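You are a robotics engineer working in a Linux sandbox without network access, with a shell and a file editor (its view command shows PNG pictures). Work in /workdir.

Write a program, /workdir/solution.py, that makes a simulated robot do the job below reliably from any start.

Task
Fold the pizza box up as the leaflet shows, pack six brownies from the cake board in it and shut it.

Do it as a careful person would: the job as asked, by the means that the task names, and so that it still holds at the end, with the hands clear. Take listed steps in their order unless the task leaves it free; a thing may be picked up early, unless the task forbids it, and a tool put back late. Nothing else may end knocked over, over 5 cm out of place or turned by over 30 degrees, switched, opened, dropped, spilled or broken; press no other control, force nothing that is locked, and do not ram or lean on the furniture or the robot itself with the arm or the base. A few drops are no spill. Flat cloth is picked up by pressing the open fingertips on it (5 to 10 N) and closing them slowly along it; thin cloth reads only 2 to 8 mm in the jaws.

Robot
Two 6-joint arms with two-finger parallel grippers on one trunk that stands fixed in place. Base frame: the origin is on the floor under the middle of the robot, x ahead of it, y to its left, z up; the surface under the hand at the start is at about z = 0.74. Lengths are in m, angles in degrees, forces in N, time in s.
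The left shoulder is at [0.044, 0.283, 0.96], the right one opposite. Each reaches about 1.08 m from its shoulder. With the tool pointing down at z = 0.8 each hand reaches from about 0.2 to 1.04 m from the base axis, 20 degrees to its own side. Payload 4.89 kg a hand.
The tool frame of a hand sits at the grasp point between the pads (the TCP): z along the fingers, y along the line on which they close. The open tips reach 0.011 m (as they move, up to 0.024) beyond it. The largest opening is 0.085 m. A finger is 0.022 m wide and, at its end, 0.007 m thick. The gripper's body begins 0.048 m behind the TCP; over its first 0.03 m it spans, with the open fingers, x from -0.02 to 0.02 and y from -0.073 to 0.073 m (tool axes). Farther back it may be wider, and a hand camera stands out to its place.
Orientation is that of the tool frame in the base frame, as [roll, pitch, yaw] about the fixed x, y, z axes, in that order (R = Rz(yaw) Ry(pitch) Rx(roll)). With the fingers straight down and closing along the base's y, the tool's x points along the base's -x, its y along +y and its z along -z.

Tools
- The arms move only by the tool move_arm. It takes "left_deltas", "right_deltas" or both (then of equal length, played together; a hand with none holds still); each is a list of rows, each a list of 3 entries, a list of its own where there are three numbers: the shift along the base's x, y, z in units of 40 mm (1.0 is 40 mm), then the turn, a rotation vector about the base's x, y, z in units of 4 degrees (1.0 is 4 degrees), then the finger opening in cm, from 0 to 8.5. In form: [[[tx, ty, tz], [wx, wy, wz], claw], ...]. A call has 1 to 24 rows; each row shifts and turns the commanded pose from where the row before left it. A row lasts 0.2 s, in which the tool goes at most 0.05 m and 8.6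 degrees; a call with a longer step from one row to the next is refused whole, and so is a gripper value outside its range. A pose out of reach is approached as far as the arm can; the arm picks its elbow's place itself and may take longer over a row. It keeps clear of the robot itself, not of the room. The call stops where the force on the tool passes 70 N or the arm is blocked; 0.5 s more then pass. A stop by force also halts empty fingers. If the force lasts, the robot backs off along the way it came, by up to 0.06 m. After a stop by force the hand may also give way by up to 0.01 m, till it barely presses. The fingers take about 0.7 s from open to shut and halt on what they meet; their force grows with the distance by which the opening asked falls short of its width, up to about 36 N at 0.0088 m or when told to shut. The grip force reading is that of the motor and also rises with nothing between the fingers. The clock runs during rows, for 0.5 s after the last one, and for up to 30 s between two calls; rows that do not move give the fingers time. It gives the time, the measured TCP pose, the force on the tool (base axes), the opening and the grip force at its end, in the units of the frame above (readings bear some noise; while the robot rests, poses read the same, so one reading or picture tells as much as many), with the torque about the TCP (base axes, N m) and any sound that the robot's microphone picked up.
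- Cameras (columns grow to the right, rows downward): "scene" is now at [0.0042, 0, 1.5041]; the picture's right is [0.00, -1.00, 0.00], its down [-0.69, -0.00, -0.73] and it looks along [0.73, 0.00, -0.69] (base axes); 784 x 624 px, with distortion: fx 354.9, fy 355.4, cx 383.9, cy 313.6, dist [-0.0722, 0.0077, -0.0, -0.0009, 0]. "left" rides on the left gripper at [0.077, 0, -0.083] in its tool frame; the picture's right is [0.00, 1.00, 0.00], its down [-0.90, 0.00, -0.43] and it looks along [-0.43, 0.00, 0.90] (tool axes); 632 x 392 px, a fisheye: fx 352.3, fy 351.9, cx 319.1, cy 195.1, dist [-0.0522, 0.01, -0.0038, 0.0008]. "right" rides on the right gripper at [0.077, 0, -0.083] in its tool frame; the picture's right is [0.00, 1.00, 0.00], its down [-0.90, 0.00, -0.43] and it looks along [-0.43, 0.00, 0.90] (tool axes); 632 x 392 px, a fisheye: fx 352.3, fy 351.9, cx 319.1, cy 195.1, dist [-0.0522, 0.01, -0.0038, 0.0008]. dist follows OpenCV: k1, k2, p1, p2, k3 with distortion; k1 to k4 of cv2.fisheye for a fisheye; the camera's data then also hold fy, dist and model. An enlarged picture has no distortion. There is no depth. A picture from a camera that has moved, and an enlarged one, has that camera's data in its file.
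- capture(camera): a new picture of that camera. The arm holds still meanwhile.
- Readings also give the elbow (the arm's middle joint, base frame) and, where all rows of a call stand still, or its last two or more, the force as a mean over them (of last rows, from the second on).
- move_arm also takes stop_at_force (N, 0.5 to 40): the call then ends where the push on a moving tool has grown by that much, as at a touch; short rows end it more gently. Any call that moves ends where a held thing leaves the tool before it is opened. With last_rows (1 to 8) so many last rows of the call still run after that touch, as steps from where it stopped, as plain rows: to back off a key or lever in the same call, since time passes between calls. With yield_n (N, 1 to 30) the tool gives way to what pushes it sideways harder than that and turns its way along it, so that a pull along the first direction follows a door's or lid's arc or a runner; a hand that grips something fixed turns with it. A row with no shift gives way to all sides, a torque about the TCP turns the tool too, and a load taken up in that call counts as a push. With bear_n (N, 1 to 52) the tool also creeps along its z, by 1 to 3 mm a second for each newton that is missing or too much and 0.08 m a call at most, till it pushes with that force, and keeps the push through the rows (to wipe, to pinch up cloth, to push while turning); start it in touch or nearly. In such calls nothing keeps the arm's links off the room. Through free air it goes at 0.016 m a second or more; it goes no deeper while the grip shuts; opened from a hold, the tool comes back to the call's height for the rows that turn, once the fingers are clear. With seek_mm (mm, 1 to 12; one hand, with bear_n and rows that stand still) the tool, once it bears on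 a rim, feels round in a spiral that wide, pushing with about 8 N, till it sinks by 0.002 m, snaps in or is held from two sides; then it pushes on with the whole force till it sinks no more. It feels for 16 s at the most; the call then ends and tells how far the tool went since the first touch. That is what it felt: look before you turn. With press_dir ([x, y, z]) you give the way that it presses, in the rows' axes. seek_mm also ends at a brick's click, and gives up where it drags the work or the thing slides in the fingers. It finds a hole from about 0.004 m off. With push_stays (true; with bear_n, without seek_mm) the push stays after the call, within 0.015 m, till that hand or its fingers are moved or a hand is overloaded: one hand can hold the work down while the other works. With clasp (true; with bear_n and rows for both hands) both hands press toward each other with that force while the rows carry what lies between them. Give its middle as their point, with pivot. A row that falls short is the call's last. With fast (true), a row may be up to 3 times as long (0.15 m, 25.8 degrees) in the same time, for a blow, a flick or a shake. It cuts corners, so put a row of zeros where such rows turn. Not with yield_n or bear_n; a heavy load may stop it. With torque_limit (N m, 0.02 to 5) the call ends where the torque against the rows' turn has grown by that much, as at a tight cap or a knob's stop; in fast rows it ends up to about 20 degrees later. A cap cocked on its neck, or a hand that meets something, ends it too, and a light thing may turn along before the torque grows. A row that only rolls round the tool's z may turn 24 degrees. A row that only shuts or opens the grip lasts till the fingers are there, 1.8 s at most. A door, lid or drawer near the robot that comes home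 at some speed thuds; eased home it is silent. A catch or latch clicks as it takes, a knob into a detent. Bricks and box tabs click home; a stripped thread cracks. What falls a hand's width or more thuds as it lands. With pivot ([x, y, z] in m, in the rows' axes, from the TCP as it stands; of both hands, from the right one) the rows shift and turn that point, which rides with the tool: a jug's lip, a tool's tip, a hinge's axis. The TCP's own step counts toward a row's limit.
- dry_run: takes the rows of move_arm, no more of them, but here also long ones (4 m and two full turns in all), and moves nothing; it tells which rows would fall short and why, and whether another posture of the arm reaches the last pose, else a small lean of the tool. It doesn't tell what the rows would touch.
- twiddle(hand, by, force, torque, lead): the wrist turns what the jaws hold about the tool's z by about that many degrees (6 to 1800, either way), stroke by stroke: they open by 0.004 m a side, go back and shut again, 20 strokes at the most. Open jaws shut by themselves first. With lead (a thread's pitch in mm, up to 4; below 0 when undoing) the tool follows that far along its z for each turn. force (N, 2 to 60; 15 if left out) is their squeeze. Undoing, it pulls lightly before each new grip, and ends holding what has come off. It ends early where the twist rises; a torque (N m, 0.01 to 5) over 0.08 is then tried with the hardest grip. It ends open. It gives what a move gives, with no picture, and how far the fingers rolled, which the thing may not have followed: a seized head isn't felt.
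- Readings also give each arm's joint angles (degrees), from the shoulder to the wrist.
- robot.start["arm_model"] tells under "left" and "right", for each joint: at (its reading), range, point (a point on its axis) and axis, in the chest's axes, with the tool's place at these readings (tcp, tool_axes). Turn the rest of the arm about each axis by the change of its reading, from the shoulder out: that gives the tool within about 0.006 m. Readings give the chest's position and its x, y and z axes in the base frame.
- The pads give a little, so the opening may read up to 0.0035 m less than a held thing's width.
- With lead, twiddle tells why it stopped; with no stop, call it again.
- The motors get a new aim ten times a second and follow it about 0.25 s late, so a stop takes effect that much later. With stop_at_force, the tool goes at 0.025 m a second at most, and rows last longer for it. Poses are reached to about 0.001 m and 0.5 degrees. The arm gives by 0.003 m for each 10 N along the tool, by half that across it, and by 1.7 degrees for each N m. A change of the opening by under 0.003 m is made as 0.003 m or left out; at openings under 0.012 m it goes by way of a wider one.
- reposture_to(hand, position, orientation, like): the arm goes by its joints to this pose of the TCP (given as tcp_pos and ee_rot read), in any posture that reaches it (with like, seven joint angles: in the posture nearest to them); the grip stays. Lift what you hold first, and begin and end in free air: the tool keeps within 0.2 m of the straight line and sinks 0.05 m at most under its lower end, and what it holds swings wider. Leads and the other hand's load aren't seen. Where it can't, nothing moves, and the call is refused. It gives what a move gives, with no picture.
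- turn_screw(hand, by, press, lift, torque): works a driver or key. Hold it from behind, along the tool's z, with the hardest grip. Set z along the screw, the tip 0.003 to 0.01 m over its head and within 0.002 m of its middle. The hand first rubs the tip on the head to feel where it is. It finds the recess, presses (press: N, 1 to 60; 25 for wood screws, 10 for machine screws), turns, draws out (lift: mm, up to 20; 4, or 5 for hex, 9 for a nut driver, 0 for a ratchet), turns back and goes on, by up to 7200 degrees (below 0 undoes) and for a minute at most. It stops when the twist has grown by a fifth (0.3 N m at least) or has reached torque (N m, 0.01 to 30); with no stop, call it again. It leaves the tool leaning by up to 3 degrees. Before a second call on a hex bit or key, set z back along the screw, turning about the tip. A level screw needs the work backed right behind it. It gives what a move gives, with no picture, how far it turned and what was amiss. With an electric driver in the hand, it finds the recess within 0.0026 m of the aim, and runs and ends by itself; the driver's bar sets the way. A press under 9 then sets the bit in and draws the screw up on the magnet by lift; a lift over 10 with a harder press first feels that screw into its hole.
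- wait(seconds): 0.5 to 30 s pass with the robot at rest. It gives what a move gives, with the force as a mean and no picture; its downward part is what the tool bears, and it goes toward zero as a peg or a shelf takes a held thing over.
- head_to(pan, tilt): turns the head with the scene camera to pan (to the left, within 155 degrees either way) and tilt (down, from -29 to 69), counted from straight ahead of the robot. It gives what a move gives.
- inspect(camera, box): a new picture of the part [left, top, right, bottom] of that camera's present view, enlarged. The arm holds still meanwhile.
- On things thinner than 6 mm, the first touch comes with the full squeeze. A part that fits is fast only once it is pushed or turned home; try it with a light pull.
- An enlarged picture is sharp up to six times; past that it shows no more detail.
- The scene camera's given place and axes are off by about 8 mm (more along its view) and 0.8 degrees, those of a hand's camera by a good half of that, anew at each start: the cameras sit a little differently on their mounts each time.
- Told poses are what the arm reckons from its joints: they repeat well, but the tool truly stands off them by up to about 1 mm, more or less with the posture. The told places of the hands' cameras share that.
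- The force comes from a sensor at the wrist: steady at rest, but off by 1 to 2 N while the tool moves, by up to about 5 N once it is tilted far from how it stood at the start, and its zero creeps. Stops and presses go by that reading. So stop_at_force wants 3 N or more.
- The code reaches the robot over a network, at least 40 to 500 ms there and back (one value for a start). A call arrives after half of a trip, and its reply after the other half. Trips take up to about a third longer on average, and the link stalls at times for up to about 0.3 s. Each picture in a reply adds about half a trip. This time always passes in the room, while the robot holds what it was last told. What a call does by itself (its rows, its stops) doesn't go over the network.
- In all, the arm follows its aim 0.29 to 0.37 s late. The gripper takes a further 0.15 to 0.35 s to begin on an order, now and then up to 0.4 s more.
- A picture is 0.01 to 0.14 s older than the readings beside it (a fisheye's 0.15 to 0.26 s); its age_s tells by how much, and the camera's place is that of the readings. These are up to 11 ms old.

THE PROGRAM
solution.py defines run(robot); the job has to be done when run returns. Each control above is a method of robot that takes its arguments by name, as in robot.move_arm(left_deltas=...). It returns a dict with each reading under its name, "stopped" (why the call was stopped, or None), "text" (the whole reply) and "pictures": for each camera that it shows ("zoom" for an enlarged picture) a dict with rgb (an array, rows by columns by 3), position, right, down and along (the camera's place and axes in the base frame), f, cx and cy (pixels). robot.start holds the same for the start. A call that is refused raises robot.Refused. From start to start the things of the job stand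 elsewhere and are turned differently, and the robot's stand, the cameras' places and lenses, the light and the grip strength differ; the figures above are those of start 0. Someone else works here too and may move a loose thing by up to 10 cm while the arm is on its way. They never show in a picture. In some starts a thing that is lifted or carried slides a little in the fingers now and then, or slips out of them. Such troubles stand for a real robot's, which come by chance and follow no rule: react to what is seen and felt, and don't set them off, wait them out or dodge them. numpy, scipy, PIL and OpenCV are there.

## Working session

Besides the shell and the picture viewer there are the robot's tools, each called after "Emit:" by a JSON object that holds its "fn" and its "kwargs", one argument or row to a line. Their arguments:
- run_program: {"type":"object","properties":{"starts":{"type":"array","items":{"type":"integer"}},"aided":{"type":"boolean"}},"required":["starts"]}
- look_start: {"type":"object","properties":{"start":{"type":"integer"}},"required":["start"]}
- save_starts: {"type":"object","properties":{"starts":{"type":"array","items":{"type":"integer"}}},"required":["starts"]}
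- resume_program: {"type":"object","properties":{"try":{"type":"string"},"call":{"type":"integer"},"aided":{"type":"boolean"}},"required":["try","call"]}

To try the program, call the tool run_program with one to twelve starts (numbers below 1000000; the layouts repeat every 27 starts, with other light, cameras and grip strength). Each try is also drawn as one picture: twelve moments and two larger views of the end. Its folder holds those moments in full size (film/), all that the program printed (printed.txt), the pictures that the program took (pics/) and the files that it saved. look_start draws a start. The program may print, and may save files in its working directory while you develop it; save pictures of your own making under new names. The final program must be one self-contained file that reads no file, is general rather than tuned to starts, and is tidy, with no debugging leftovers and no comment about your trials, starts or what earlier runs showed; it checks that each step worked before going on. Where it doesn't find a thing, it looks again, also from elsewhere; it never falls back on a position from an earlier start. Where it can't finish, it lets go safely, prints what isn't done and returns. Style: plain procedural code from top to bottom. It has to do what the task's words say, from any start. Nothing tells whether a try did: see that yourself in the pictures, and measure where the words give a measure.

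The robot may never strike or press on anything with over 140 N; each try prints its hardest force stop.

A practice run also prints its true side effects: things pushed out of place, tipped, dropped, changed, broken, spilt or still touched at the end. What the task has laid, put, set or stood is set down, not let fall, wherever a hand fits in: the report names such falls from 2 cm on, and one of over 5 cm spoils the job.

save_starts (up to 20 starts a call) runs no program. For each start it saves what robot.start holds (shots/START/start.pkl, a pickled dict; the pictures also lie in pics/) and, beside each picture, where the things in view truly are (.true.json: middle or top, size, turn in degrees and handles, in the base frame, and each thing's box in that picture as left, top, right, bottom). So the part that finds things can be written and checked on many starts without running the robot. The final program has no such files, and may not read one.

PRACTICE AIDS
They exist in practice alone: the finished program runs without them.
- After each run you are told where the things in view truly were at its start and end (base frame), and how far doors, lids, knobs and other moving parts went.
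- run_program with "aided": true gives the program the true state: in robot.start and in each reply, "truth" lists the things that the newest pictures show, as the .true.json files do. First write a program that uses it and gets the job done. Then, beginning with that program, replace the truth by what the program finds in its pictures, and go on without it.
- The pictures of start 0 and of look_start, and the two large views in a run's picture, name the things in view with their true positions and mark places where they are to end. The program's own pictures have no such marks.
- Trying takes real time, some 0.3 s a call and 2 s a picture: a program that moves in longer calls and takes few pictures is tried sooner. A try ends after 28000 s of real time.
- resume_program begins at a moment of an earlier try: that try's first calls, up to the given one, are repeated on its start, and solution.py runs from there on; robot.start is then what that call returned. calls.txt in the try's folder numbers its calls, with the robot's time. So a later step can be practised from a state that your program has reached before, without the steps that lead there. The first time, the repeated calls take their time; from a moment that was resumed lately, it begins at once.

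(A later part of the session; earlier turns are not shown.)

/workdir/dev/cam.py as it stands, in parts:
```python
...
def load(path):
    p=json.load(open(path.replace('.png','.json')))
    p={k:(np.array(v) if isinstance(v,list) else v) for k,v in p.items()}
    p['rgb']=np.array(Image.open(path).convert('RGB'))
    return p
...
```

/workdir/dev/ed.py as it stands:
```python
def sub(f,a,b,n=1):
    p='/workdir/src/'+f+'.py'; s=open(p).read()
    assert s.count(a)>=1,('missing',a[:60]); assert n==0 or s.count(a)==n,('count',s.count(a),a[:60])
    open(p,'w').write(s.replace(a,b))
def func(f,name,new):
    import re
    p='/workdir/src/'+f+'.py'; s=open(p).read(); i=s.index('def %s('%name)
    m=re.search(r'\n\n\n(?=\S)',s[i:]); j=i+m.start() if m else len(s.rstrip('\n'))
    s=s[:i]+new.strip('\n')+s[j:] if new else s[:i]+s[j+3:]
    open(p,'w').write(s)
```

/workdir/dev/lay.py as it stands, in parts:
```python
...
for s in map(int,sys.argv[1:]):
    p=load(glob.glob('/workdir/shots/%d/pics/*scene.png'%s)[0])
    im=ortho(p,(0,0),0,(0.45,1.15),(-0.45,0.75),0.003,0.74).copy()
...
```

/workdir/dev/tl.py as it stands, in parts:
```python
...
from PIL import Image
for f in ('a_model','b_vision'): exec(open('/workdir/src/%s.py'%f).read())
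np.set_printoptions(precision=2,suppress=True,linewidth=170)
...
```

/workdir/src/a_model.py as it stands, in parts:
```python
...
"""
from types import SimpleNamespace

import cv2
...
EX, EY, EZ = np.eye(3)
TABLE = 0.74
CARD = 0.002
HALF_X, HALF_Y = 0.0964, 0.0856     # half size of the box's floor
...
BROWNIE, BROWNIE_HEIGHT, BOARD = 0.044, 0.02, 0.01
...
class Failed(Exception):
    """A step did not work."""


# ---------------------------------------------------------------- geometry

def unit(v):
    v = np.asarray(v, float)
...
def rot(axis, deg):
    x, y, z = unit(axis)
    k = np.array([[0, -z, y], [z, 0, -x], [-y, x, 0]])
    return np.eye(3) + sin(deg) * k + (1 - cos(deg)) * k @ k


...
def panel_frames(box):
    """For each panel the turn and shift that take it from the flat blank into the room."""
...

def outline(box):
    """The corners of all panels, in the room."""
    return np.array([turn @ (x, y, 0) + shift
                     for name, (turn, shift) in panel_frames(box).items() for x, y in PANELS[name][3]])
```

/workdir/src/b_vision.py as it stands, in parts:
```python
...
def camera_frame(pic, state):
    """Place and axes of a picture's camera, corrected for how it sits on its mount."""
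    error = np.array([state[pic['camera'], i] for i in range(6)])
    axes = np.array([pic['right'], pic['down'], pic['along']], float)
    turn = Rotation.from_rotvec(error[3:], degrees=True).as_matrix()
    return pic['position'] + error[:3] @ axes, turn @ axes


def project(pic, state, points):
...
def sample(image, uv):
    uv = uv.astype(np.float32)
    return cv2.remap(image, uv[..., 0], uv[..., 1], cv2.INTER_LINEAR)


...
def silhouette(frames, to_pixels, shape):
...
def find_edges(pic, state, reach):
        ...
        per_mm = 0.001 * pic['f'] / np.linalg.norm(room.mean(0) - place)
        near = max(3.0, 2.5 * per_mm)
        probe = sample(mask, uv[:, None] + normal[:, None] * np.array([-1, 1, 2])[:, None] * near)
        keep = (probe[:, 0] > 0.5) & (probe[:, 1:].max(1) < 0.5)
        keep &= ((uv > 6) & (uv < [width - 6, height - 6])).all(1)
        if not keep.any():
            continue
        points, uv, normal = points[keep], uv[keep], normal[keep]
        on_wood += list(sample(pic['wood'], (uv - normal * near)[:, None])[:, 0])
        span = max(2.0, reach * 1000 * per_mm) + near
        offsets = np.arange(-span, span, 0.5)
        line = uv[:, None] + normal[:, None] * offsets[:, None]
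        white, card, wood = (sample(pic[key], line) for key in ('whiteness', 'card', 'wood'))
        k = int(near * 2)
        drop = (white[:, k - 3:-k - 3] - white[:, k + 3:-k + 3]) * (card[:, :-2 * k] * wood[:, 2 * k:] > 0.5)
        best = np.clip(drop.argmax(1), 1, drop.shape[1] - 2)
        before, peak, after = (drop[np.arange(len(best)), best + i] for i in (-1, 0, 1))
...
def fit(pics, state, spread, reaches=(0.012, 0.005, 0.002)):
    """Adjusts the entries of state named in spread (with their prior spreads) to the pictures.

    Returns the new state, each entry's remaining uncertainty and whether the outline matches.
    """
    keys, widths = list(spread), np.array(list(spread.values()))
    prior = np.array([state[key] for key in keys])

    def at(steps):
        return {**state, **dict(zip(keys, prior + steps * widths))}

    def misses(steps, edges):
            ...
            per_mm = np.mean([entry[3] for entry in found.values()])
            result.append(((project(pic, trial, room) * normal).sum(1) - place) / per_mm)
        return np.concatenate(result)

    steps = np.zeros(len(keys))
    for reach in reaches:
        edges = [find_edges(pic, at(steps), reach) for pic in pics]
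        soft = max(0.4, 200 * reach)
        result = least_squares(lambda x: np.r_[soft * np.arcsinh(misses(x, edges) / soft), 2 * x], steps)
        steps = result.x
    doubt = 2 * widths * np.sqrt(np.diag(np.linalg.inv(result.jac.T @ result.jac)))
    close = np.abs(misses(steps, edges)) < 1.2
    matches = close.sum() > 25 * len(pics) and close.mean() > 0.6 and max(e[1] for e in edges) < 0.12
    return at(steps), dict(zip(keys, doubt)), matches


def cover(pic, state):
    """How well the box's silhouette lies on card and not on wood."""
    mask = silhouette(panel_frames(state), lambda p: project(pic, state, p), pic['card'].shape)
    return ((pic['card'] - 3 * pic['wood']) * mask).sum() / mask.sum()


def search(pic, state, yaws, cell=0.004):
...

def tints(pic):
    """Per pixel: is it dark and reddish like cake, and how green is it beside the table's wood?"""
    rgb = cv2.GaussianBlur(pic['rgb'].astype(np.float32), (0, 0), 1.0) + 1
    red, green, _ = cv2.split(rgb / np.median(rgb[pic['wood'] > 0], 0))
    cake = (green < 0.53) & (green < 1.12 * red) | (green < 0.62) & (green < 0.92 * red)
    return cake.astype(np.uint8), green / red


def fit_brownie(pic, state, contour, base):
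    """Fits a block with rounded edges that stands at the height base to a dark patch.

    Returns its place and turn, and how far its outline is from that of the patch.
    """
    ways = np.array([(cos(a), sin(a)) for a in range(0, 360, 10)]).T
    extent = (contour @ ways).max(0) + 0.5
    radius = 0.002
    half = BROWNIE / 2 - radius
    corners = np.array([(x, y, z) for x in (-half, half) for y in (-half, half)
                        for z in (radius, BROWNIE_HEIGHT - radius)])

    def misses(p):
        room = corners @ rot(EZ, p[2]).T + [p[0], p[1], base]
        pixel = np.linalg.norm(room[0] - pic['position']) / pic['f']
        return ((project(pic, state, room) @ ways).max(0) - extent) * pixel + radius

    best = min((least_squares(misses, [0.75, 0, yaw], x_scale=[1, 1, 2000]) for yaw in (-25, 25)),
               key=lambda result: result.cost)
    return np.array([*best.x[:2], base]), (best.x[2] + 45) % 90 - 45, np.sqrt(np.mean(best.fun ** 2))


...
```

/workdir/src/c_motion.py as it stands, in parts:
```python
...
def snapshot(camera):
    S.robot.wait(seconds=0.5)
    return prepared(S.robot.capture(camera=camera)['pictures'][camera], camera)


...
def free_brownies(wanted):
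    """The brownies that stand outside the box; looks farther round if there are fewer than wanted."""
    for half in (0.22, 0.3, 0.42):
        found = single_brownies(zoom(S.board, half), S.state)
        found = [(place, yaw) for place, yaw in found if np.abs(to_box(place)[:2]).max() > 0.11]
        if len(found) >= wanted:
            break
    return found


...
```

```bash
cd /workdir && cp -r src keep/src_049 && cat > /tmp/p1.py <<'E'
exec(open('/workdir/dev/ed.py').read())
sub('a_model','from types import SimpleNamespace\n','from itertools import product\nfrom types import SimpleNamespace\n')
sub('a_model','''    """A step did not work."""
''','''    """A step did not work."""


class Slipped(Failed):
    """The gripper reports that what it held has left it."""
''')
sub('a_model','''def outline(box):''','''def block(middle, yaw):
    """The corners of a brownie."""
    corners = np.array(list(product((-0.5, 0.5), repeat=3))) * (BROWNIE, BROWNIE, BROWNIE_HEIGHT)
    return corners @ rot(EZ, yaw).T + middle


def outline(box):''')
func('b_vision','prepared','''
def opened(mask, size):
    return cv2.morphologyEx(mask, cv2.MORPH_OPEN, np.ones((size, size), np.uint8))


def rim_of(mask, width):
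    return cv2.dilate(mask, np.ones((2 * width + 1,) * 2, np.uint8)) - mask


def prepared(pic, camera):
    """Adds to a picture which pixels look like card, like wood and like the bare table."""
    pic = dict(pic, camera=camera, position=np.array(pic['position']))
    red, _, blue = cv2.split(cv2.GaussianBlur(pic['rgb'].astype(np.float32), (0, 0), 0.8))
    level = np.median(red) + 1
    pic['whiteness'] = (blue - 0.55 * red) / level
    pic['card'] = ((blue > 0.62 * red) & (blue < 1.25 * red) & (red > 0.4 * level)).astype(np.float32)
    pic['wood'] = ((blue < 0.56 * red) & (red > 0.35 * level)).astype(np.float32)
    pic['bare'] = opened(pic['wood'] * (red > 0.55 * level), 3 + 2 * int(pic['f'] / 600))
    return pic


def level_view(pic, state, middle, half, cell):
    """A square grid on the level plane through middle, with its rows along x.

    Returns the pixel of each cell and a function that tells in which cell a point appears.
    """
    eye, _ = camera_frame(pic, state)
    steps = np.arange(-half, half, cell)
    grid = np.stack([*np.meshgrid(steps, steps, indexing='ij'), np.zeros((len(steps),) * 2)], -1) + middle

    def to_cells(points):
        seen = eye + (points - eye) * (middle[2] - eye[2]) / (points[:, 2:] - eye[2])
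        return ((seen - grid[0, 0]) / cell)[:, 1::-1]

    return grid, project(pic, state, grid), to_cells
''')
sub('b_vision','''    Returns the pixel of each cell and a function that tells in which cell a point appears.''','''    Returns each cell's place and pixel, and a function that tells in which cells points appear.''')
sub('b_vision',"on_wood += list(sample(pic['wood'], (uv","on_wood += list(sample(pic['bare'], (uv")
sub('b_vision',"    Returns the new state, each entry's remaining uncertainty and whether the outline matches.","    Returns the new state and how many points of the outline match, or 0 if it doesn't fit.")
sub('b_vision','''        result = least_squares(lambda x: np.r_[soft * np.arcsinh(misses(x, edges) / soft), 2 * x], steps)
        steps = result.x
    doubt = 2 * widths * np.sqrt(np.diag(np.linalg.inv(result.jac.T @ result.jac)))
''','''        steps = least_squares(lambda x: np.r_[soft * np.arcsinh(misses(x, edges) / soft), 2 * x], steps).x
''')
sub('b_vision','    return at(steps), dict(zip(keys, doubt)), matches','    return at(steps), close.sum() * matches')
func('b_vision','cover','''
def cover(pic, state):
    """How much card the box's silhouette covers, less a penalty for bare table."""
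    inside = silhouette(panel_frames(state), lambda p: project(pic, state, p), pic['card'].shape) > 0
    return pic['card'][inside].sum() - 2 * pic['bare'][inside].sum()
''')
func('b_vision','search','''
def search(pic, states, yaws):
    """Of these ways to be folded and turned, the one and its place on the table that explain the picture best."""
    middle, half, cell = np.array([0.8, 0.2, TABLE]), 0.8, 0.004
    grid, uv, to_cells = level_view(pic, states[0], middle, half, cell)
    margin = 100
    card, bare = (np.pad(sample(pic[key], uv), margin) for key in ('card', 'bare'))
    best = (-np.inf, None)
    for state, yaw in product(states, yaws):
        origin = to_cells(np.array([[state['x'], state['y'], TABLE]])) - margin
        mask = silhouette(panel_frames({**state, 'yaw': yaw}), lambda p: to_cells(p) - origin, (2 * margin + 1,) * 2)
        inside, around = (part.astype(np.float32) / part.sum() for part in (mask, rim_of(mask, 4)))
        scores = cv2.matchTemplate(card - 2 * bare, inside, cv2.TM_CCORR) + cv2.matchTemplate(bare, around, cv2.TM_CCORR)
        _, score, _, (j, i) = cv2.minMaxLoc(scores)
        if score > best[0]:
            best = (score, {**state, 'x': grid[i, j, 0], 'y': grid[i, j, 1], 'yaw': yaw})
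    return best[1]
''')
func('b_vision','tints','''
def tints(pic):
    """Per pixel: is it part of a dark and reddish patch like cake, and how green is it beside the table's wood?"""
    rgb = cv2.GaussianBlur(pic['rgb'].astype(np.float32), (0, 0), 1.0) + 1
    red, green, _ = cv2.split(rgb / np.median(rgb[pic['bare'] > 0], 0))
    dark = (green < 0.53) & (green < 1.12 * red) | (green < 0.62) & (green < 0.92 * red)
    cake = opened(dark.astype(np.uint8), 3)
    for contour in cv2.findContours(cake, cv2.RETR_CCOMP, cv2.CHAIN_APPROX_SIMPLE)[0]:
        if cv2.contourArea(contour) < 0.001 * cake.size * (1 + 4 * (pic['camera'] != 'scene')):
            cv2.fillPoly(cake, [contour], 1)
    return cake.astype(np.float32), green / red


def shape_of(points, size):
    """A mask of the hull of points given in pixels."""
    mask = np.zeros(size, np.uint8)
    cv2.fillPoly(mask, [cv2.convexHull(np.round(points * 8).astype(np.int32))], 1, shift=3)
    return mask
''')
func('b_vision','fit_brownie','''
def fit_brownie(evidence, grid, to_cells, cell):
    """The cell near this one, and the turn, at which a brownie's silhouette has most cake inside and least around."""
    reach, margin = 45, 50
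    window = np.pad(evidence, reach + margin)[cell[0]:, cell[1]:][:2 * (reach + margin) + 1, :2 * (reach + margin) + 1]
    best = (-np.inf,)
    for yaw in range(-45, 45, 3):
        mask = shape_of(to_cells(block(grid[cell], yaw)) - cell[::-1] + margin, (2 * margin + 1,) * 2)
        scores = cv2.matchTemplate(window, (mask - 0.8 * rim_of(mask, 5)).astype(np.float32), cv2.TM_CCORR)
        _, score, _, (j, i) = cv2.minMaxLoc(scores / mask.sum())
        best = max(best, (score, yaw, i, j))
    _, yaw, i, j = best
    return tuple(np.clip(np.add(cell, (i, j)) - reach, 0, len(grid) - 1)), yaw
''')
func('b_vision','single_brownies','''
def find_brownies(pic, state, middle, half, known):
    """Middle of the underside and turn of each brownie round middle, other than the known ones."""
    eye, _ = camera_frame(pic, state)
    up = BROWNIE_HEIGHT / 2 * EZ
    grid, uv, to_cells = level_view(pic, state, np.array([*middle[:2], TABLE + BOARD]) + up, half, 0.001)
    cake, greenness = (sample(image, uv) for image in tints(pic))
    evidence = 2 * cake - 1
    for place, yaw in known:
        evidence[shape_of(to_cells(block(place + up, yaw)), cake.shape) > 0] = 0
    brownies = []
    while True:
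        count, labels, sizes, centres = cv2.connectedComponentsWithStats(opened(np.uint8(evidence > 0), 15))
        if count == 1 or sizes[1:, 4].max() < 900:
            return brownies
        patch = 1 + sizes[1:, 4].argmax()
        cell, yaw = fit_brownie(evidence, grid, to_cells, tuple(centres[patch][::-1].astype(int)))
        mask = shape_of(to_cells(block(grid[cell], yaw)), cake.shape)
        around = (rim_of(mask, 9) > rim_of(mask, 4)) & (cake < 0.5)
        near = around & ((grid - grid[cell])[..., :2] @ (eye - grid[cell])[:2] > 0)
        ground = np.median(greenness[near]) if near.sum() > 100 else 0
        x, y, _ = np.abs((grid[cell] - [state['x'], state['y'], 0]) @ rot(EZ, state['yaw']))
        in_box = x < HALF_X and y < HALF_Y
        whole = cake[mask > 0].mean() > 0.8 and (evidence[mask > 0] > 0).mean() > 0.5 and around.sum() > 350
        if whole and (in_box or 0.9 < ground < 1.2):
            level = TABLE + (CARD if in_box else BOARD if ground > 1.025 else 0) + up[2]
            brownies.append((eye + (grid[cell] - eye) * (level - eye[2]) / (grid[cell][2] - eye[2]) - up, yaw))
            evidence[mask > 0] = 0
        else:
            evidence[labels == patch] = 0
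''')
E
python3 /tmp/p1.py && cat > dev/tb.py <<'E'
import time
exec(open('/workdir/dev/tl.py').read())
old={}; exec(''.join(open('/workdir/keep/src_049/%s.py'%f).read() for f in ('a_model','b_vision')),old)
for s in range(27):
    f=glob.glob('/workdir/shots/%d/pics/*scene.png'%s)[0]; p=prepared(load(f),'scene')
    T=json.load(open(f.replace('.png','.true.json')))['things']; key=[k for k in T[0] if k in('middle','centre','top')][0]
    st={'x':5,'y':5,'yaw':0,**{('scene',i):0 for i in range(6)}}
    B=np.array([t[key] for t in T if t['name']=='brownie']); t=time.time()
    L=find_brownies(p,st,np.array([0.75,-0.1,0]),0.42,[])
    E=np.array([q-B[np.linalg.norm(B-q,axis=1).argmin()]+[0,0,.01] for q,_ in L])*1000
    print(s,len(L),'%.1fs'%(time.time()-t),'spread',np.abs(E-np.median(E,0)).max(0).round(1),'z',np.abs(E[:,2]).max().round(),end=' | ' if s%3<2 else '\n')
E
python3 dev/tb.py
```

```text
0 11 1.0s spread [311.4 315.   10. ] z 10.0 | 1 18 1.6s spread [311.  402.3  10. ] z 10.0 | 2 4 0.6s spread [206.5 298.    0. ] z 0.0
3 8 0.8s spread [198. 264.  10.] z 10.0 | 4 6 0.7s spread [284.5 350.    0. ] z 0.0 | 5 9 1.1s spread [315.2 315.8  10. ] z 10.0
6 2 0.6s spread [ 75.5 160.    0. ] z 0.0 | 7 7 0.5s spread [136. 335.   0.] z 0.0 | 8 6 0.9s spread [406.5 482.    0. ] z 0.0
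9 7 1.0s spread [446.1 614.   10. ] z 10.0 | 10 6 1.0s spread [274. 173.   0.] z 0.0 | 11 10 1.3s spread [430.  100.2  10. ] z 10.0
12 8 0.6s spread [230.  326.5  10. ] z 10.0 | 13 15 1.3s spread [394.9 283.   10. ] z 10.0 | 14 4 0.6s spread [204.3 286.   10. ] z 10.0
15 10 1.0s spread [288.2 313.2  10. ] z 10.0 | 16 14 1.1s spread [339.1 339.6   5. ] z 10.0 | 17 2 0.8s spread [2.5 2.  0. ] z 0.0
18 5 1.0s spread [206.2 347.6  10. ] z 10.0 | 19 7 1.0s spread [417. 704.  10.] z 10.0 | 20 7 0.7s spread [279. 293.  10.] z 10.0
21 10 0.9s spread [346.9 359.7   5. ] z 10.0 | 22 7 1.2s spread [594. 614.   0.] z 0.0 | 23 11 1.1s spread [418.7 278.   10. ] z 10.0
24 5 0.9s spread [255.3 374.   10. ] z 10.0 | 25 13 1.2s spread [288.5 385.8  10. ] z 10.0 | 26 9 0.8s spread [324. 366.   0.] z 0.0
```

```bash
cd /workdir && ls && wc -l src/* && cat src/a_model.py
```

```text
all0.png
all1.png
all2.png
dev
g
keep
l
leaf.png
o.jpg
o.png
pics
runs
s
shots
solution.py
src
start0
  157 src/a_model.py
  248 src/b_vision.py
  239 src/c_motion.py
  215 src/d_tray.py
  355 src/e_lid.py
 1214 total
"""Fold the pizza box, pack six brownies into it and shut it.

Box frame: the origin is on the table under the middle of the box's floor, X runs
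across the box away from the robot, Y from the front wall to the lid, Z up.
Lengths are in m, angles in degrees, finger openings in cm.
"""
from itertools import product
from types import SimpleNamespace

import cv2
import numpy as np
from scipy.optimize import least_squares
from scipy.spatial.transform import Rotation

EX, EY, EZ = np.eye(3)
TABLE = 0.74
CARD = 0.002
HALF_X, HALF_Y = 0.0964, 0.0856     # half size of the box's floor
WALL = 0.0526                       # height of the walls
WALL_TOP = 0.0057                   # strip between the front wall and the inner wall
INNER_X = 0.0922                    # half width of the inner wall
EAR_Y = 0.0827                      # creases of the ears
LID, WING_X = 0.1623, 0.092         # length and half width of the lid
BROWNIE, BROWNIE_HEIGHT, BOARD = 0.044, 0.02, 0.01
TIP = 0.0242                        # from the TCP to the end of the shut fingers
FINGER = 0.011                      # half width of a finger
HANDS = ('left', 'right')
PARKED = {'left': (0.55, 0.55, 1.05), 'right': (0.55, -0.5, 1.05)}

S = SimpleNamespace()


class Failed(Exception):
    """A step did not work."""


class Slipped(Failed):
    """The gripper reports that what it held has left it."""


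# ---------------------------------------------------------------- geometry

def unit(v):
    v = np.asarray(v, float)
    return v / np.linalg.norm(v)


def sin(deg):
    return np.sin(np.radians(deg))


def cos(deg):
    return np.cos(np.radians(deg))


def rot(axis, deg):
    x, y, z = unit(axis)
    k = np.array([[0, -z, y], [z, 0, -x], [-y, x, 0]])
    return np.eye(3) + sin(deg) * k + (1 - cos(deg)) * k @ k


def across(deg):
    """The direction that lies deg above +Y."""
    return np.array([0, cos(deg), sin(deg)])


def tilted(point, deg):
    """Where a point of the box goes when the box is tipped on its lower front edge."""
    edge = np.array([0, -HALF_Y - CARD / 2, 0])
    return edge + rot(EX, deg) @ (point - edge)


def tool(z, y):
    """Tool axes with the fingers along z and the jaws closing as near to y as they can."""
    z = unit(z)
    y = unit(y - z * (y @ z))
    return np.column_stack([np.cross(y, z), y, z])


def down(yaw=0, toward=(0, 1), lean=0):
    """Fingers down and turned by yaw, then the wrist leant toward a level direction."""
    return rot(np.cross(EZ, [*toward, 0]), lean) @ rot(EZ, yaw) @ tool(-EZ, EY)


def mirrored(half):
    return half + [(-x, y) for x, y in half[::-1]]


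def make_panels():
    """name: (parent, point on the crease, direction away from it, outline on the flat blank)"""
    top = HALF_Y + WALL
    inner = top + WALL_TOP
    end = top + LID
    rim = HALF_X + WALL
    panels = {
        'floor': (None, None, None, mirrored([(HALF_X, -HALF_Y), (HALF_X, HALF_Y)])),
        'front': ('floor', (0, -HALF_Y), (0, -1), mirrored([(HALF_X, -top), (HALF_X, -HALF_Y)])),
        'top': ('front', (0, -top), (0, -1), mirrored([(0.0933, -inner), (0.0933, -top)])),
        'inner': ('top', (0, -inner), (0, -1), mirrored([(INNER_X, -0.195), (INNER_X, -inner)])),
        'back': ('floor', (0, HALF_Y), (0, 1), mirrored([(HALF_X, HALF_Y), (HALF_X, top)])),
        'lid': ('back', (0, top), (0, 1), mirrored([(WING_X, top), (WING_X, end)])),
        'flap': ('lid', (0, end), (0, 1), mirrored([(0.0874, end), (0.0774, 0.346)])),
    }
    wing = [(0, 5.5), (9.5, 8.5), (18.5, 13.7), (26.7, 23), (33, 31.5), (45.5, 54.3), (45.5, 139), (0, 159)]
    ear = [(0.0985, EAR_Y), (0.1474, EAR_Y), (0.1474, 0.127), (0.133, 0.142), (0.0985, 0.142)]
    for s in (-1, 1):
        side = [(HALF_X, -EAR_Y), (rim, -EAR_Y), (rim, EAR_Y), (HALF_X, EAR_Y)]
        panels['side', s] = ('floor', (s * HALF_X, 0), (s, 0), [(s * x, y) for x, y in side])
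        panels['wing', s] = ('lid', (s * WING_X, 0), (s, 0),
                             [(s * (WING_X + t / 1000), top + y / 1000) for t, y in wing])
        for e in (-1, 1):
            panels['ear', s, e] = (('side', s), (0, e * EAR_Y), (0, e), [(s * x, e * y) for x, y in ear])
    return panels


def rim_points(outline, gap=0.004):
    """Points along a flat outline and the outward direction at each."""
    corners = np.array([(x, y, 0) for x, y in outline], float)
    points, outward = [], []
    for a, b in zip(corners, np.roll(corners, -1, 0)):
        n = max(1, int(np.linalg.norm(b - a) / gap))
        out = unit(np.cross(b - a, EZ))
        out *= np.sign(out @ (a - corners.mean(0)))
        points += [a + (b - a) * (i + 0.5) / n for i in range(n)]
        outward += [out] * n
    return np.array(points), np.array(outward)


PANELS = make_panels()
RIMS = {name: rim_points(panel[3]) for name, panel in PANELS.items()}
HINGES = [name for name in PANELS if name != 'floor']


def panel_frames(box):
    """For each panel the turn and shift that take it from the flat blank into the room."""
    turn = rot(EZ, box['yaw'])
    floor = turn @ tilted(CARD / 2 * EZ, box['tilt']) + [box['x'], box['y'], TABLE]
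    frames = {'floor': (turn @ rot(EX, box['tilt']), floor)}
    for name in HINGES:
        parent, point, away, _ = PANELS[name]
        turn, shift = frames[parent]
        fold = rot((away[1], -away[0], 0), box[name])
        point = np.array([*point, 0])
        frames[name] = (turn @ fold, shift + turn @ (point - fold @ point))
    return frames


def block(middle, yaw):
    """The corners of a brownie."""
    corners = np.array(list(product((-0.5, 0.5), repeat=3))) * (BROWNIE, BROWNIE, BROWNIE_HEIGHT)
    return corners @ rot(EZ, yaw).T + middle


def outline(box):
    """The corners of all panels, in the room."""
    return np.array([turn @ (x, y, 0) + shift
                     for name, (turn, shift) in panel_frames(box).items() for x, y in PANELS[name][3]])
```

```bash
cd /workdir && cat src/b_vision.py
```

```text
# ---------------------------------------------------------------- vision

def camera_frame(pic, state):
    """Place and axes of a picture's camera, corrected for how it sits on its mount."""
    error = np.array([state[pic['camera'], i] for i in range(6)])
    axes = np.array([pic['right'], pic['down'], pic['along']], float)
    turn = Rotation.from_rotvec(error[3:], degrees=True).as_matrix()
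    return pic['position'] + error[:3] @ axes, turn @ axes


def project(pic, state, points):
    place, axes = camera_frame(pic, state)
    x, y, z = np.moveaxis((np.asarray(points) - place) @ axes.T, -1, 0)
    if pic.get('model') == 'fisheye':
        r = np.hypot(x, y) + 1e-9
        t = np.arctan2(r, z)
        scale = t * np.polyval([*pic['dist'][::-1], 1], t * t) / r
        a, b = x * scale, y * scale
    else:
        a, b = x / np.maximum(z, 1e-3), y / np.maximum(z, 1e-3)
        if 'dist' in pic:
            k1, k2, p1, p2, k3 = pic['dist']
            r2 = a * a + b * b
            scale = np.polyval([k3, k2, k1, 1], r2)
            a, b = (a * scale + 2 * p1 * a * b + p2 * (r2 + 2 * a * a),
                    b * scale + 2 * p2 * a * b + p1 * (r2 + 2 * b * b))
    return np.stack([pic['f'] * a + pic['cx'], pic.get('fy', pic['f']) * b + pic['cy']], -1)


def sample(image, uv):
    uv = uv.astype(np.float32)
    return cv2.remap(image, uv[..., 0], uv[..., 1], cv2.INTER_LINEAR)


def opened(mask, size):
    return cv2.morphologyEx(mask, cv2.MORPH_OPEN, np.ones((size, size), np.uint8))


def rim_of(mask, width):
    return cv2.dilate(mask, np.ones((2 * width + 1,) * 2, np.uint8)) - mask


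def prepared(pic, camera):
    """Adds to a picture which pixels look like card, like wood and like the bare table."""
    pic = dict(pic, camera=camera, position=np.array(pic['position']))
    red, _, blue = cv2.split(cv2.GaussianBlur(pic['rgb'].astype(np.float32), (0, 0), 0.8))
    level = np.median(red) + 1
    pic['whiteness'] = (blue - 0.55 * red) / level
    pic['card'] = ((blue > 0.62 * red) & (blue < 1.25 * red) & (red > 0.4 * level)).astype(np.float32)
    pic['wood'] = ((blue < 0.56 * red) & (red > 0.35 * level)).astype(np.float32)
    pic['bare'] = opened(pic['wood'] * (red > 0.55 * level), 3 + 2 * int(pic['f'] / 600))
    return pic


def level_view(pic, state, middle, half, cell):
    """A square grid on the level plane through middle, with its rows along x.

    Returns each cell's place and pixel, and a function that tells in which cells points appear.
    """
    eye, _ = camera_frame(pic, state)
    steps = np.arange(-half, half, cell)
    grid = np.stack([*np.meshgrid(steps, steps, indexing='ij'), np.zeros((len(steps),) * 2)], -1) + middle

    def to_cells(points):
        seen = eye + (points - eye) * (middle[2] - eye[2]) / (points[:, 2:] - eye[2])
        return ((seen - grid[0, 0]) / cell)[:, 1::-1]

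    return grid, project(pic, state, grid), to_cells


def silhouette(frames, to_pixels, shape):
    mask = np.zeros(shape, np.uint8)
    for name, (turn, shift) in frames.items():
        corners = np.array([(x, y, 0) for x, y in PANELS[name][3]])
        steps = np.linspace(0, 1, 4, endpoint=False)[:, None]
        dense = corners[:, None] + steps * (np.roll(corners, -1, 0) - corners)[:, None]
        uv = to_pixels(dense.reshape(-1, 3) @ turn.T + shift)
        cv2.fillPoly(mask, [np.round(uv * 8).astype(np.int32)], 1, shift=3)
    return mask


def find_edges(pic, state, reach):
    """Looks across the box's expected silhouette for the edge between card and wood.

    Returns per panel the points of its outline whose edge was found, the direction of the
    search and the edge's place along it; and the share of the outline that lies on wood.
    """
    frames = panel_frames(state)
    place, _ = camera_frame(pic, state)
    height, width = pic['card'].shape
    mask = silhouette(frames, lambda p: project(pic, state, p), (height, width))
    mask = mask.astype(np.float32)
    found, on_wood = {}, []
    for name, (turn, shift) in frames.items():
        points, outward = RIMS[name]
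        facing = np.sign(turn[:, 2] @ (place - shift - turn @ points.mean(0)))
        points = points + facing * CARD / 2 * EZ
        room = points @ turn.T + shift
        uv = project(pic, state, room)
        along = project(pic, state, room + 0.001 * np.cross(outward, EZ) @ turn.T) - uv
        out = project(pic, state, room + 0.001 * outward @ turn.T) - uv
        normal = along[:, ::-1] * [1, -1] / (np.linalg.norm(along, axis=1)[:, None] + 1e-9)
        normal *= np.sign((normal * out).sum(1))[:, None]
        per_mm = 0.001 * pic['f'] / np.linalg.norm(room.mean(0) - place)
        near = max(3.0, 2.5 * per_mm)
        probe = sample(mask, uv[:, None] + normal[:, None] * np.array([-1, 1, 2])[:, None] * near)
        keep = (probe[:, 0] > 0.5) & (probe[:, 1:].max(1) < 0.5)
        keep &= ((uv > 6) & (uv < [width - 6, height - 6])).all(1)
        if not keep.any():
            continue
        points, uv, normal = points[keep], uv[keep], normal[keep]
        on_wood += list(sample(pic['bare'], (uv - normal * near)[:, None])[:, 0])
        span = max(2.0, reach * 1000 * per_mm) + near
        offsets = np.arange(-span, span, 0.5)
        line = uv[:, None] + normal[:, None] * offsets[:, None]
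        white, card, wood = (sample(pic[key], line) for key in ('whiteness', 'card', 'wood'))
        k = int(near * 2)
        drop = (white[:, k - 3:-k - 3] - white[:, k + 3:-k + 3]) * (card[:, :-2 * k] * wood[:, 2 * k:] > 0.5)
        best = np.clip(drop.argmax(1), 1, drop.shape[1] - 2)
        before, peak, after = (drop[np.arange(len(best)), best + i] for i in (-1, 0, 1))
        good = (peak > 0.1) & (before > 0) & (after > 0) & (peak >= np.maximum(before, after))
        edge = offsets[k + best] + 0.25 * (after - before) / (2 * peak - before - after + 1e-9)
        found[name] = (points[good], normal[good], ((normal * uv).sum(1) + edge)[good], per_mm)
    return found, np.mean(on_wood) if on_wood else 1.0


def fit(pics, state, spread, reaches=(0.012, 0.005, 0.002)):
    """Adjusts the entries of state named in spread (with their prior spreads) to the pictures.

    Returns the new state and how many points of the outline match, or 0 if it doesn't fit.
    """
    keys, widths = list(spread), np.array(list(spread.values()))
    prior = np.array([state[key] for key in keys])

    def at(steps):
        return {**state, **dict(zip(keys, prior + steps * widths))}

    def misses(steps, edges):
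        trial = at(steps)
        frames = panel_frames(trial)
        result = [np.zeros(0)]
        for pic, (found, _) in zip(pics, edges):
            if not any(len(entry[0]) for entry in found.values()):
                continue
            room = np.vstack([found[n][0] @ frames[n][0].T + frames[n][1] for n in found])
            normal, place = (np.concatenate([entry[i] for entry in found.values()]) for i in (1, 2))
            per_mm = np.mean([entry[3] for entry in found.values()])
            result.append(((project(pic, trial, room) * normal).sum(1) - place) / per_mm)
        return np.concatenate(result)

    steps = np.zeros(len(keys))
    for reach in reaches:
        edges = [find_edges(pic, at(steps), reach) for pic in pics]
        soft = max(0.4, 200 * reach)
        steps = least_squares(lambda x: np.r_[soft * np.arcsinh(misses(x, edges) / soft), 2 * x], steps).x
    close = np.abs(misses(steps, edges)) < 1.2
    matches = close.sum() > 25 * len(pics) and close.mean() > 0.6 and max(e[1] for e in edges) < 0.12
    return at(steps), close.sum() * matches


def cover(pic, state):
    """How much card the box's silhouette covers, less a penalty for bare table."""
    inside = silhouette(panel_frames(state), lambda p: project(pic, state, p), pic['card'].shape) > 0
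    return pic['card'][inside].sum() - 2 * pic['bare'][inside].sum()


def search(pic, states, yaws):
    """Of these ways to be folded and turned, the one and its place on the table that explain the picture best."""
    middle, half, cell = np.array([0.8, 0.2, TABLE]), 0.8, 0.004
    grid, uv, to_cells = level_view(pic, states[0], middle, half, cell)
    margin = 100
    card, bare = (np.pad(sample(pic[key], uv), margin) for key in ('card', 'bare'))
    best = (-np.inf, None)
    for state, yaw in product(states, yaws):
        origin = to_cells(np.array([[state['x'], state['y'], TABLE]])) - margin
        mask = silhouette(panel_frames({**state, 'yaw': yaw}), lambda p: to_cells(p) - origin, (2 * margin + 1,) * 2)
        inside, around = (part.astype(np.float32) / part.sum() for part in (mask, rim_of(mask, 4)))
        scores = cv2.matchTemplate(card - 2 * bare, inside, cv2.TM_CCORR) + cv2.matchTemplate(bare, around, cv2.TM_CCORR)
        _, score, _, (j, i) = cv2.minMaxLoc(scores)
        if score > best[0]:
            best = (score, {**state, 'x': grid[i, j, 0], 'y': grid[i, j, 1], 'yaw': yaw})
    return best[1]


def tints(pic):
    """Per pixel: is it part of a dark and reddish patch like cake, and how green is it beside the table's wood?"""
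    rgb = cv2.GaussianBlur(pic['rgb'].astype(np.float32), (0, 0), 1.0) + 1
    red, green, _ = cv2.split(rgb / np.median(rgb[pic['bare'] > 0], 0))
    dark = (green < 0.53) & (green < 1.12 * red) | (green < 0.62) & (green < 0.92 * red)
    cake = opened(dark.astype(np.uint8), 3)
    for contour in cv2.findContours(cake, cv2.RETR_CCOMP, cv2.CHAIN_APPROX_SIMPLE)[0]:
        if cv2.contourArea(contour) < 0.001 * cake.size * (1 + 4 * (pic['camera'] != 'scene')):
            cv2.fillPoly(cake, [contour], 1)
    return cake.astype(np.float32), green / red


def shape_of(points, size):
    """A mask of the hull of points given in pixels."""
    mask = np.zeros(size, np.uint8)
    cv2.fillPoly(mask, [cv2.convexHull(np.round(points * 8).astype(np.int32))], 1, shift=3)
    return mask


def fit_brownie(evidence, grid, to_cells, cell):
    """The cell near this one, and the turn, at which a brownie's silhouette has most cake inside and least around."""
    reach, margin = 45, 50
    window = np.pad(evidence, reach + margin)[cell[0]:, cell[1]:][:2 * (reach + margin) + 1, :2 * (reach + margin) + 1]
    best = (-np.inf,)
    for yaw in range(-45, 45, 3):
        mask = shape_of(to_cells(block(grid[cell], yaw)) - cell[::-1] + margin, (2 * margin + 1,) * 2)
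        scores = cv2.matchTemplate(window, (mask - 0.8 * rim_of(mask, 5)).astype(np.float32), cv2.TM_CCORR)
        _, score, _, (j, i) = cv2.minMaxLoc(scores / mask.sum())
        best = max(best, (score, yaw, i, j))
    _, yaw, i, j = best
    return tuple(np.clip(np.add(cell, (i, j)) - reach, 0, len(grid) - 1)), yaw


def find_brownies(pic, state, middle, half, known):
    """Middle of the underside and turn of each brownie round middle, other than the known ones."""
    eye, _ = camera_frame(pic, state)
    up = BROWNIE_HEIGHT / 2 * EZ
    grid, uv, to_cells = level_view(pic, state, np.array([*middle[:2], TABLE + BOARD]) + up, half, 0.001)
    cake, greenness = (sample(image, uv) for image in tints(pic))
    evidence = 2 * cake - 1
    for place, yaw in known:
        evidence[shape_of(to_cells(block(place + up, yaw)), cake.shape) > 0] = 0
    brownies = []
    while True:
        count, labels, sizes, centres = cv2.connectedComponentsWithStats(opened(np.uint8(evidence > 0), 15))
        if count == 1 or sizes[1:, 4].max() < 900:
            return brownies
        patch = 1 + sizes[1:, 4].argmax()
        cell, yaw = fit_brownie(evidence, grid, to_cells, tuple(centres[patch][::-1].astype(int)))
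        mask = shape_of(to_cells(block(grid[cell], yaw)), cake.shape)
        around = (rim_of(mask, 9) > rim_of(mask, 4)) & (cake < 0.5)
        near = around & ((grid - grid[cell])[..., :2] @ (eye - grid[cell])[:2] > 0)
        ground = np.median(greenness[near]) if near.sum() > 100 else 0
        x, y, _ = np.abs((grid[cell] - [state['x'], state['y'], 0]) @ rot(EZ, state['yaw']))
        in_box = x < HALF_X and y < HALF_Y
        whole = cake[mask > 0].mean() > 0.8 and (evidence[mask > 0] > 0).mean() > 0.5 and around.sum() > 350
        if whole and (in_box or 0.9 < ground < 1.2):
            level = TABLE + (CARD if in_box else BOARD if ground > 1.025 else 0) + up[2]
            brownies.append((eye + (grid[cell] - eye) * (level - eye[2]) / (grid[cell][2] - eye[2]) - up, yaw))
            evidence[mask > 0] = 0
        else:
            evidence[labels == patch] = 0
```

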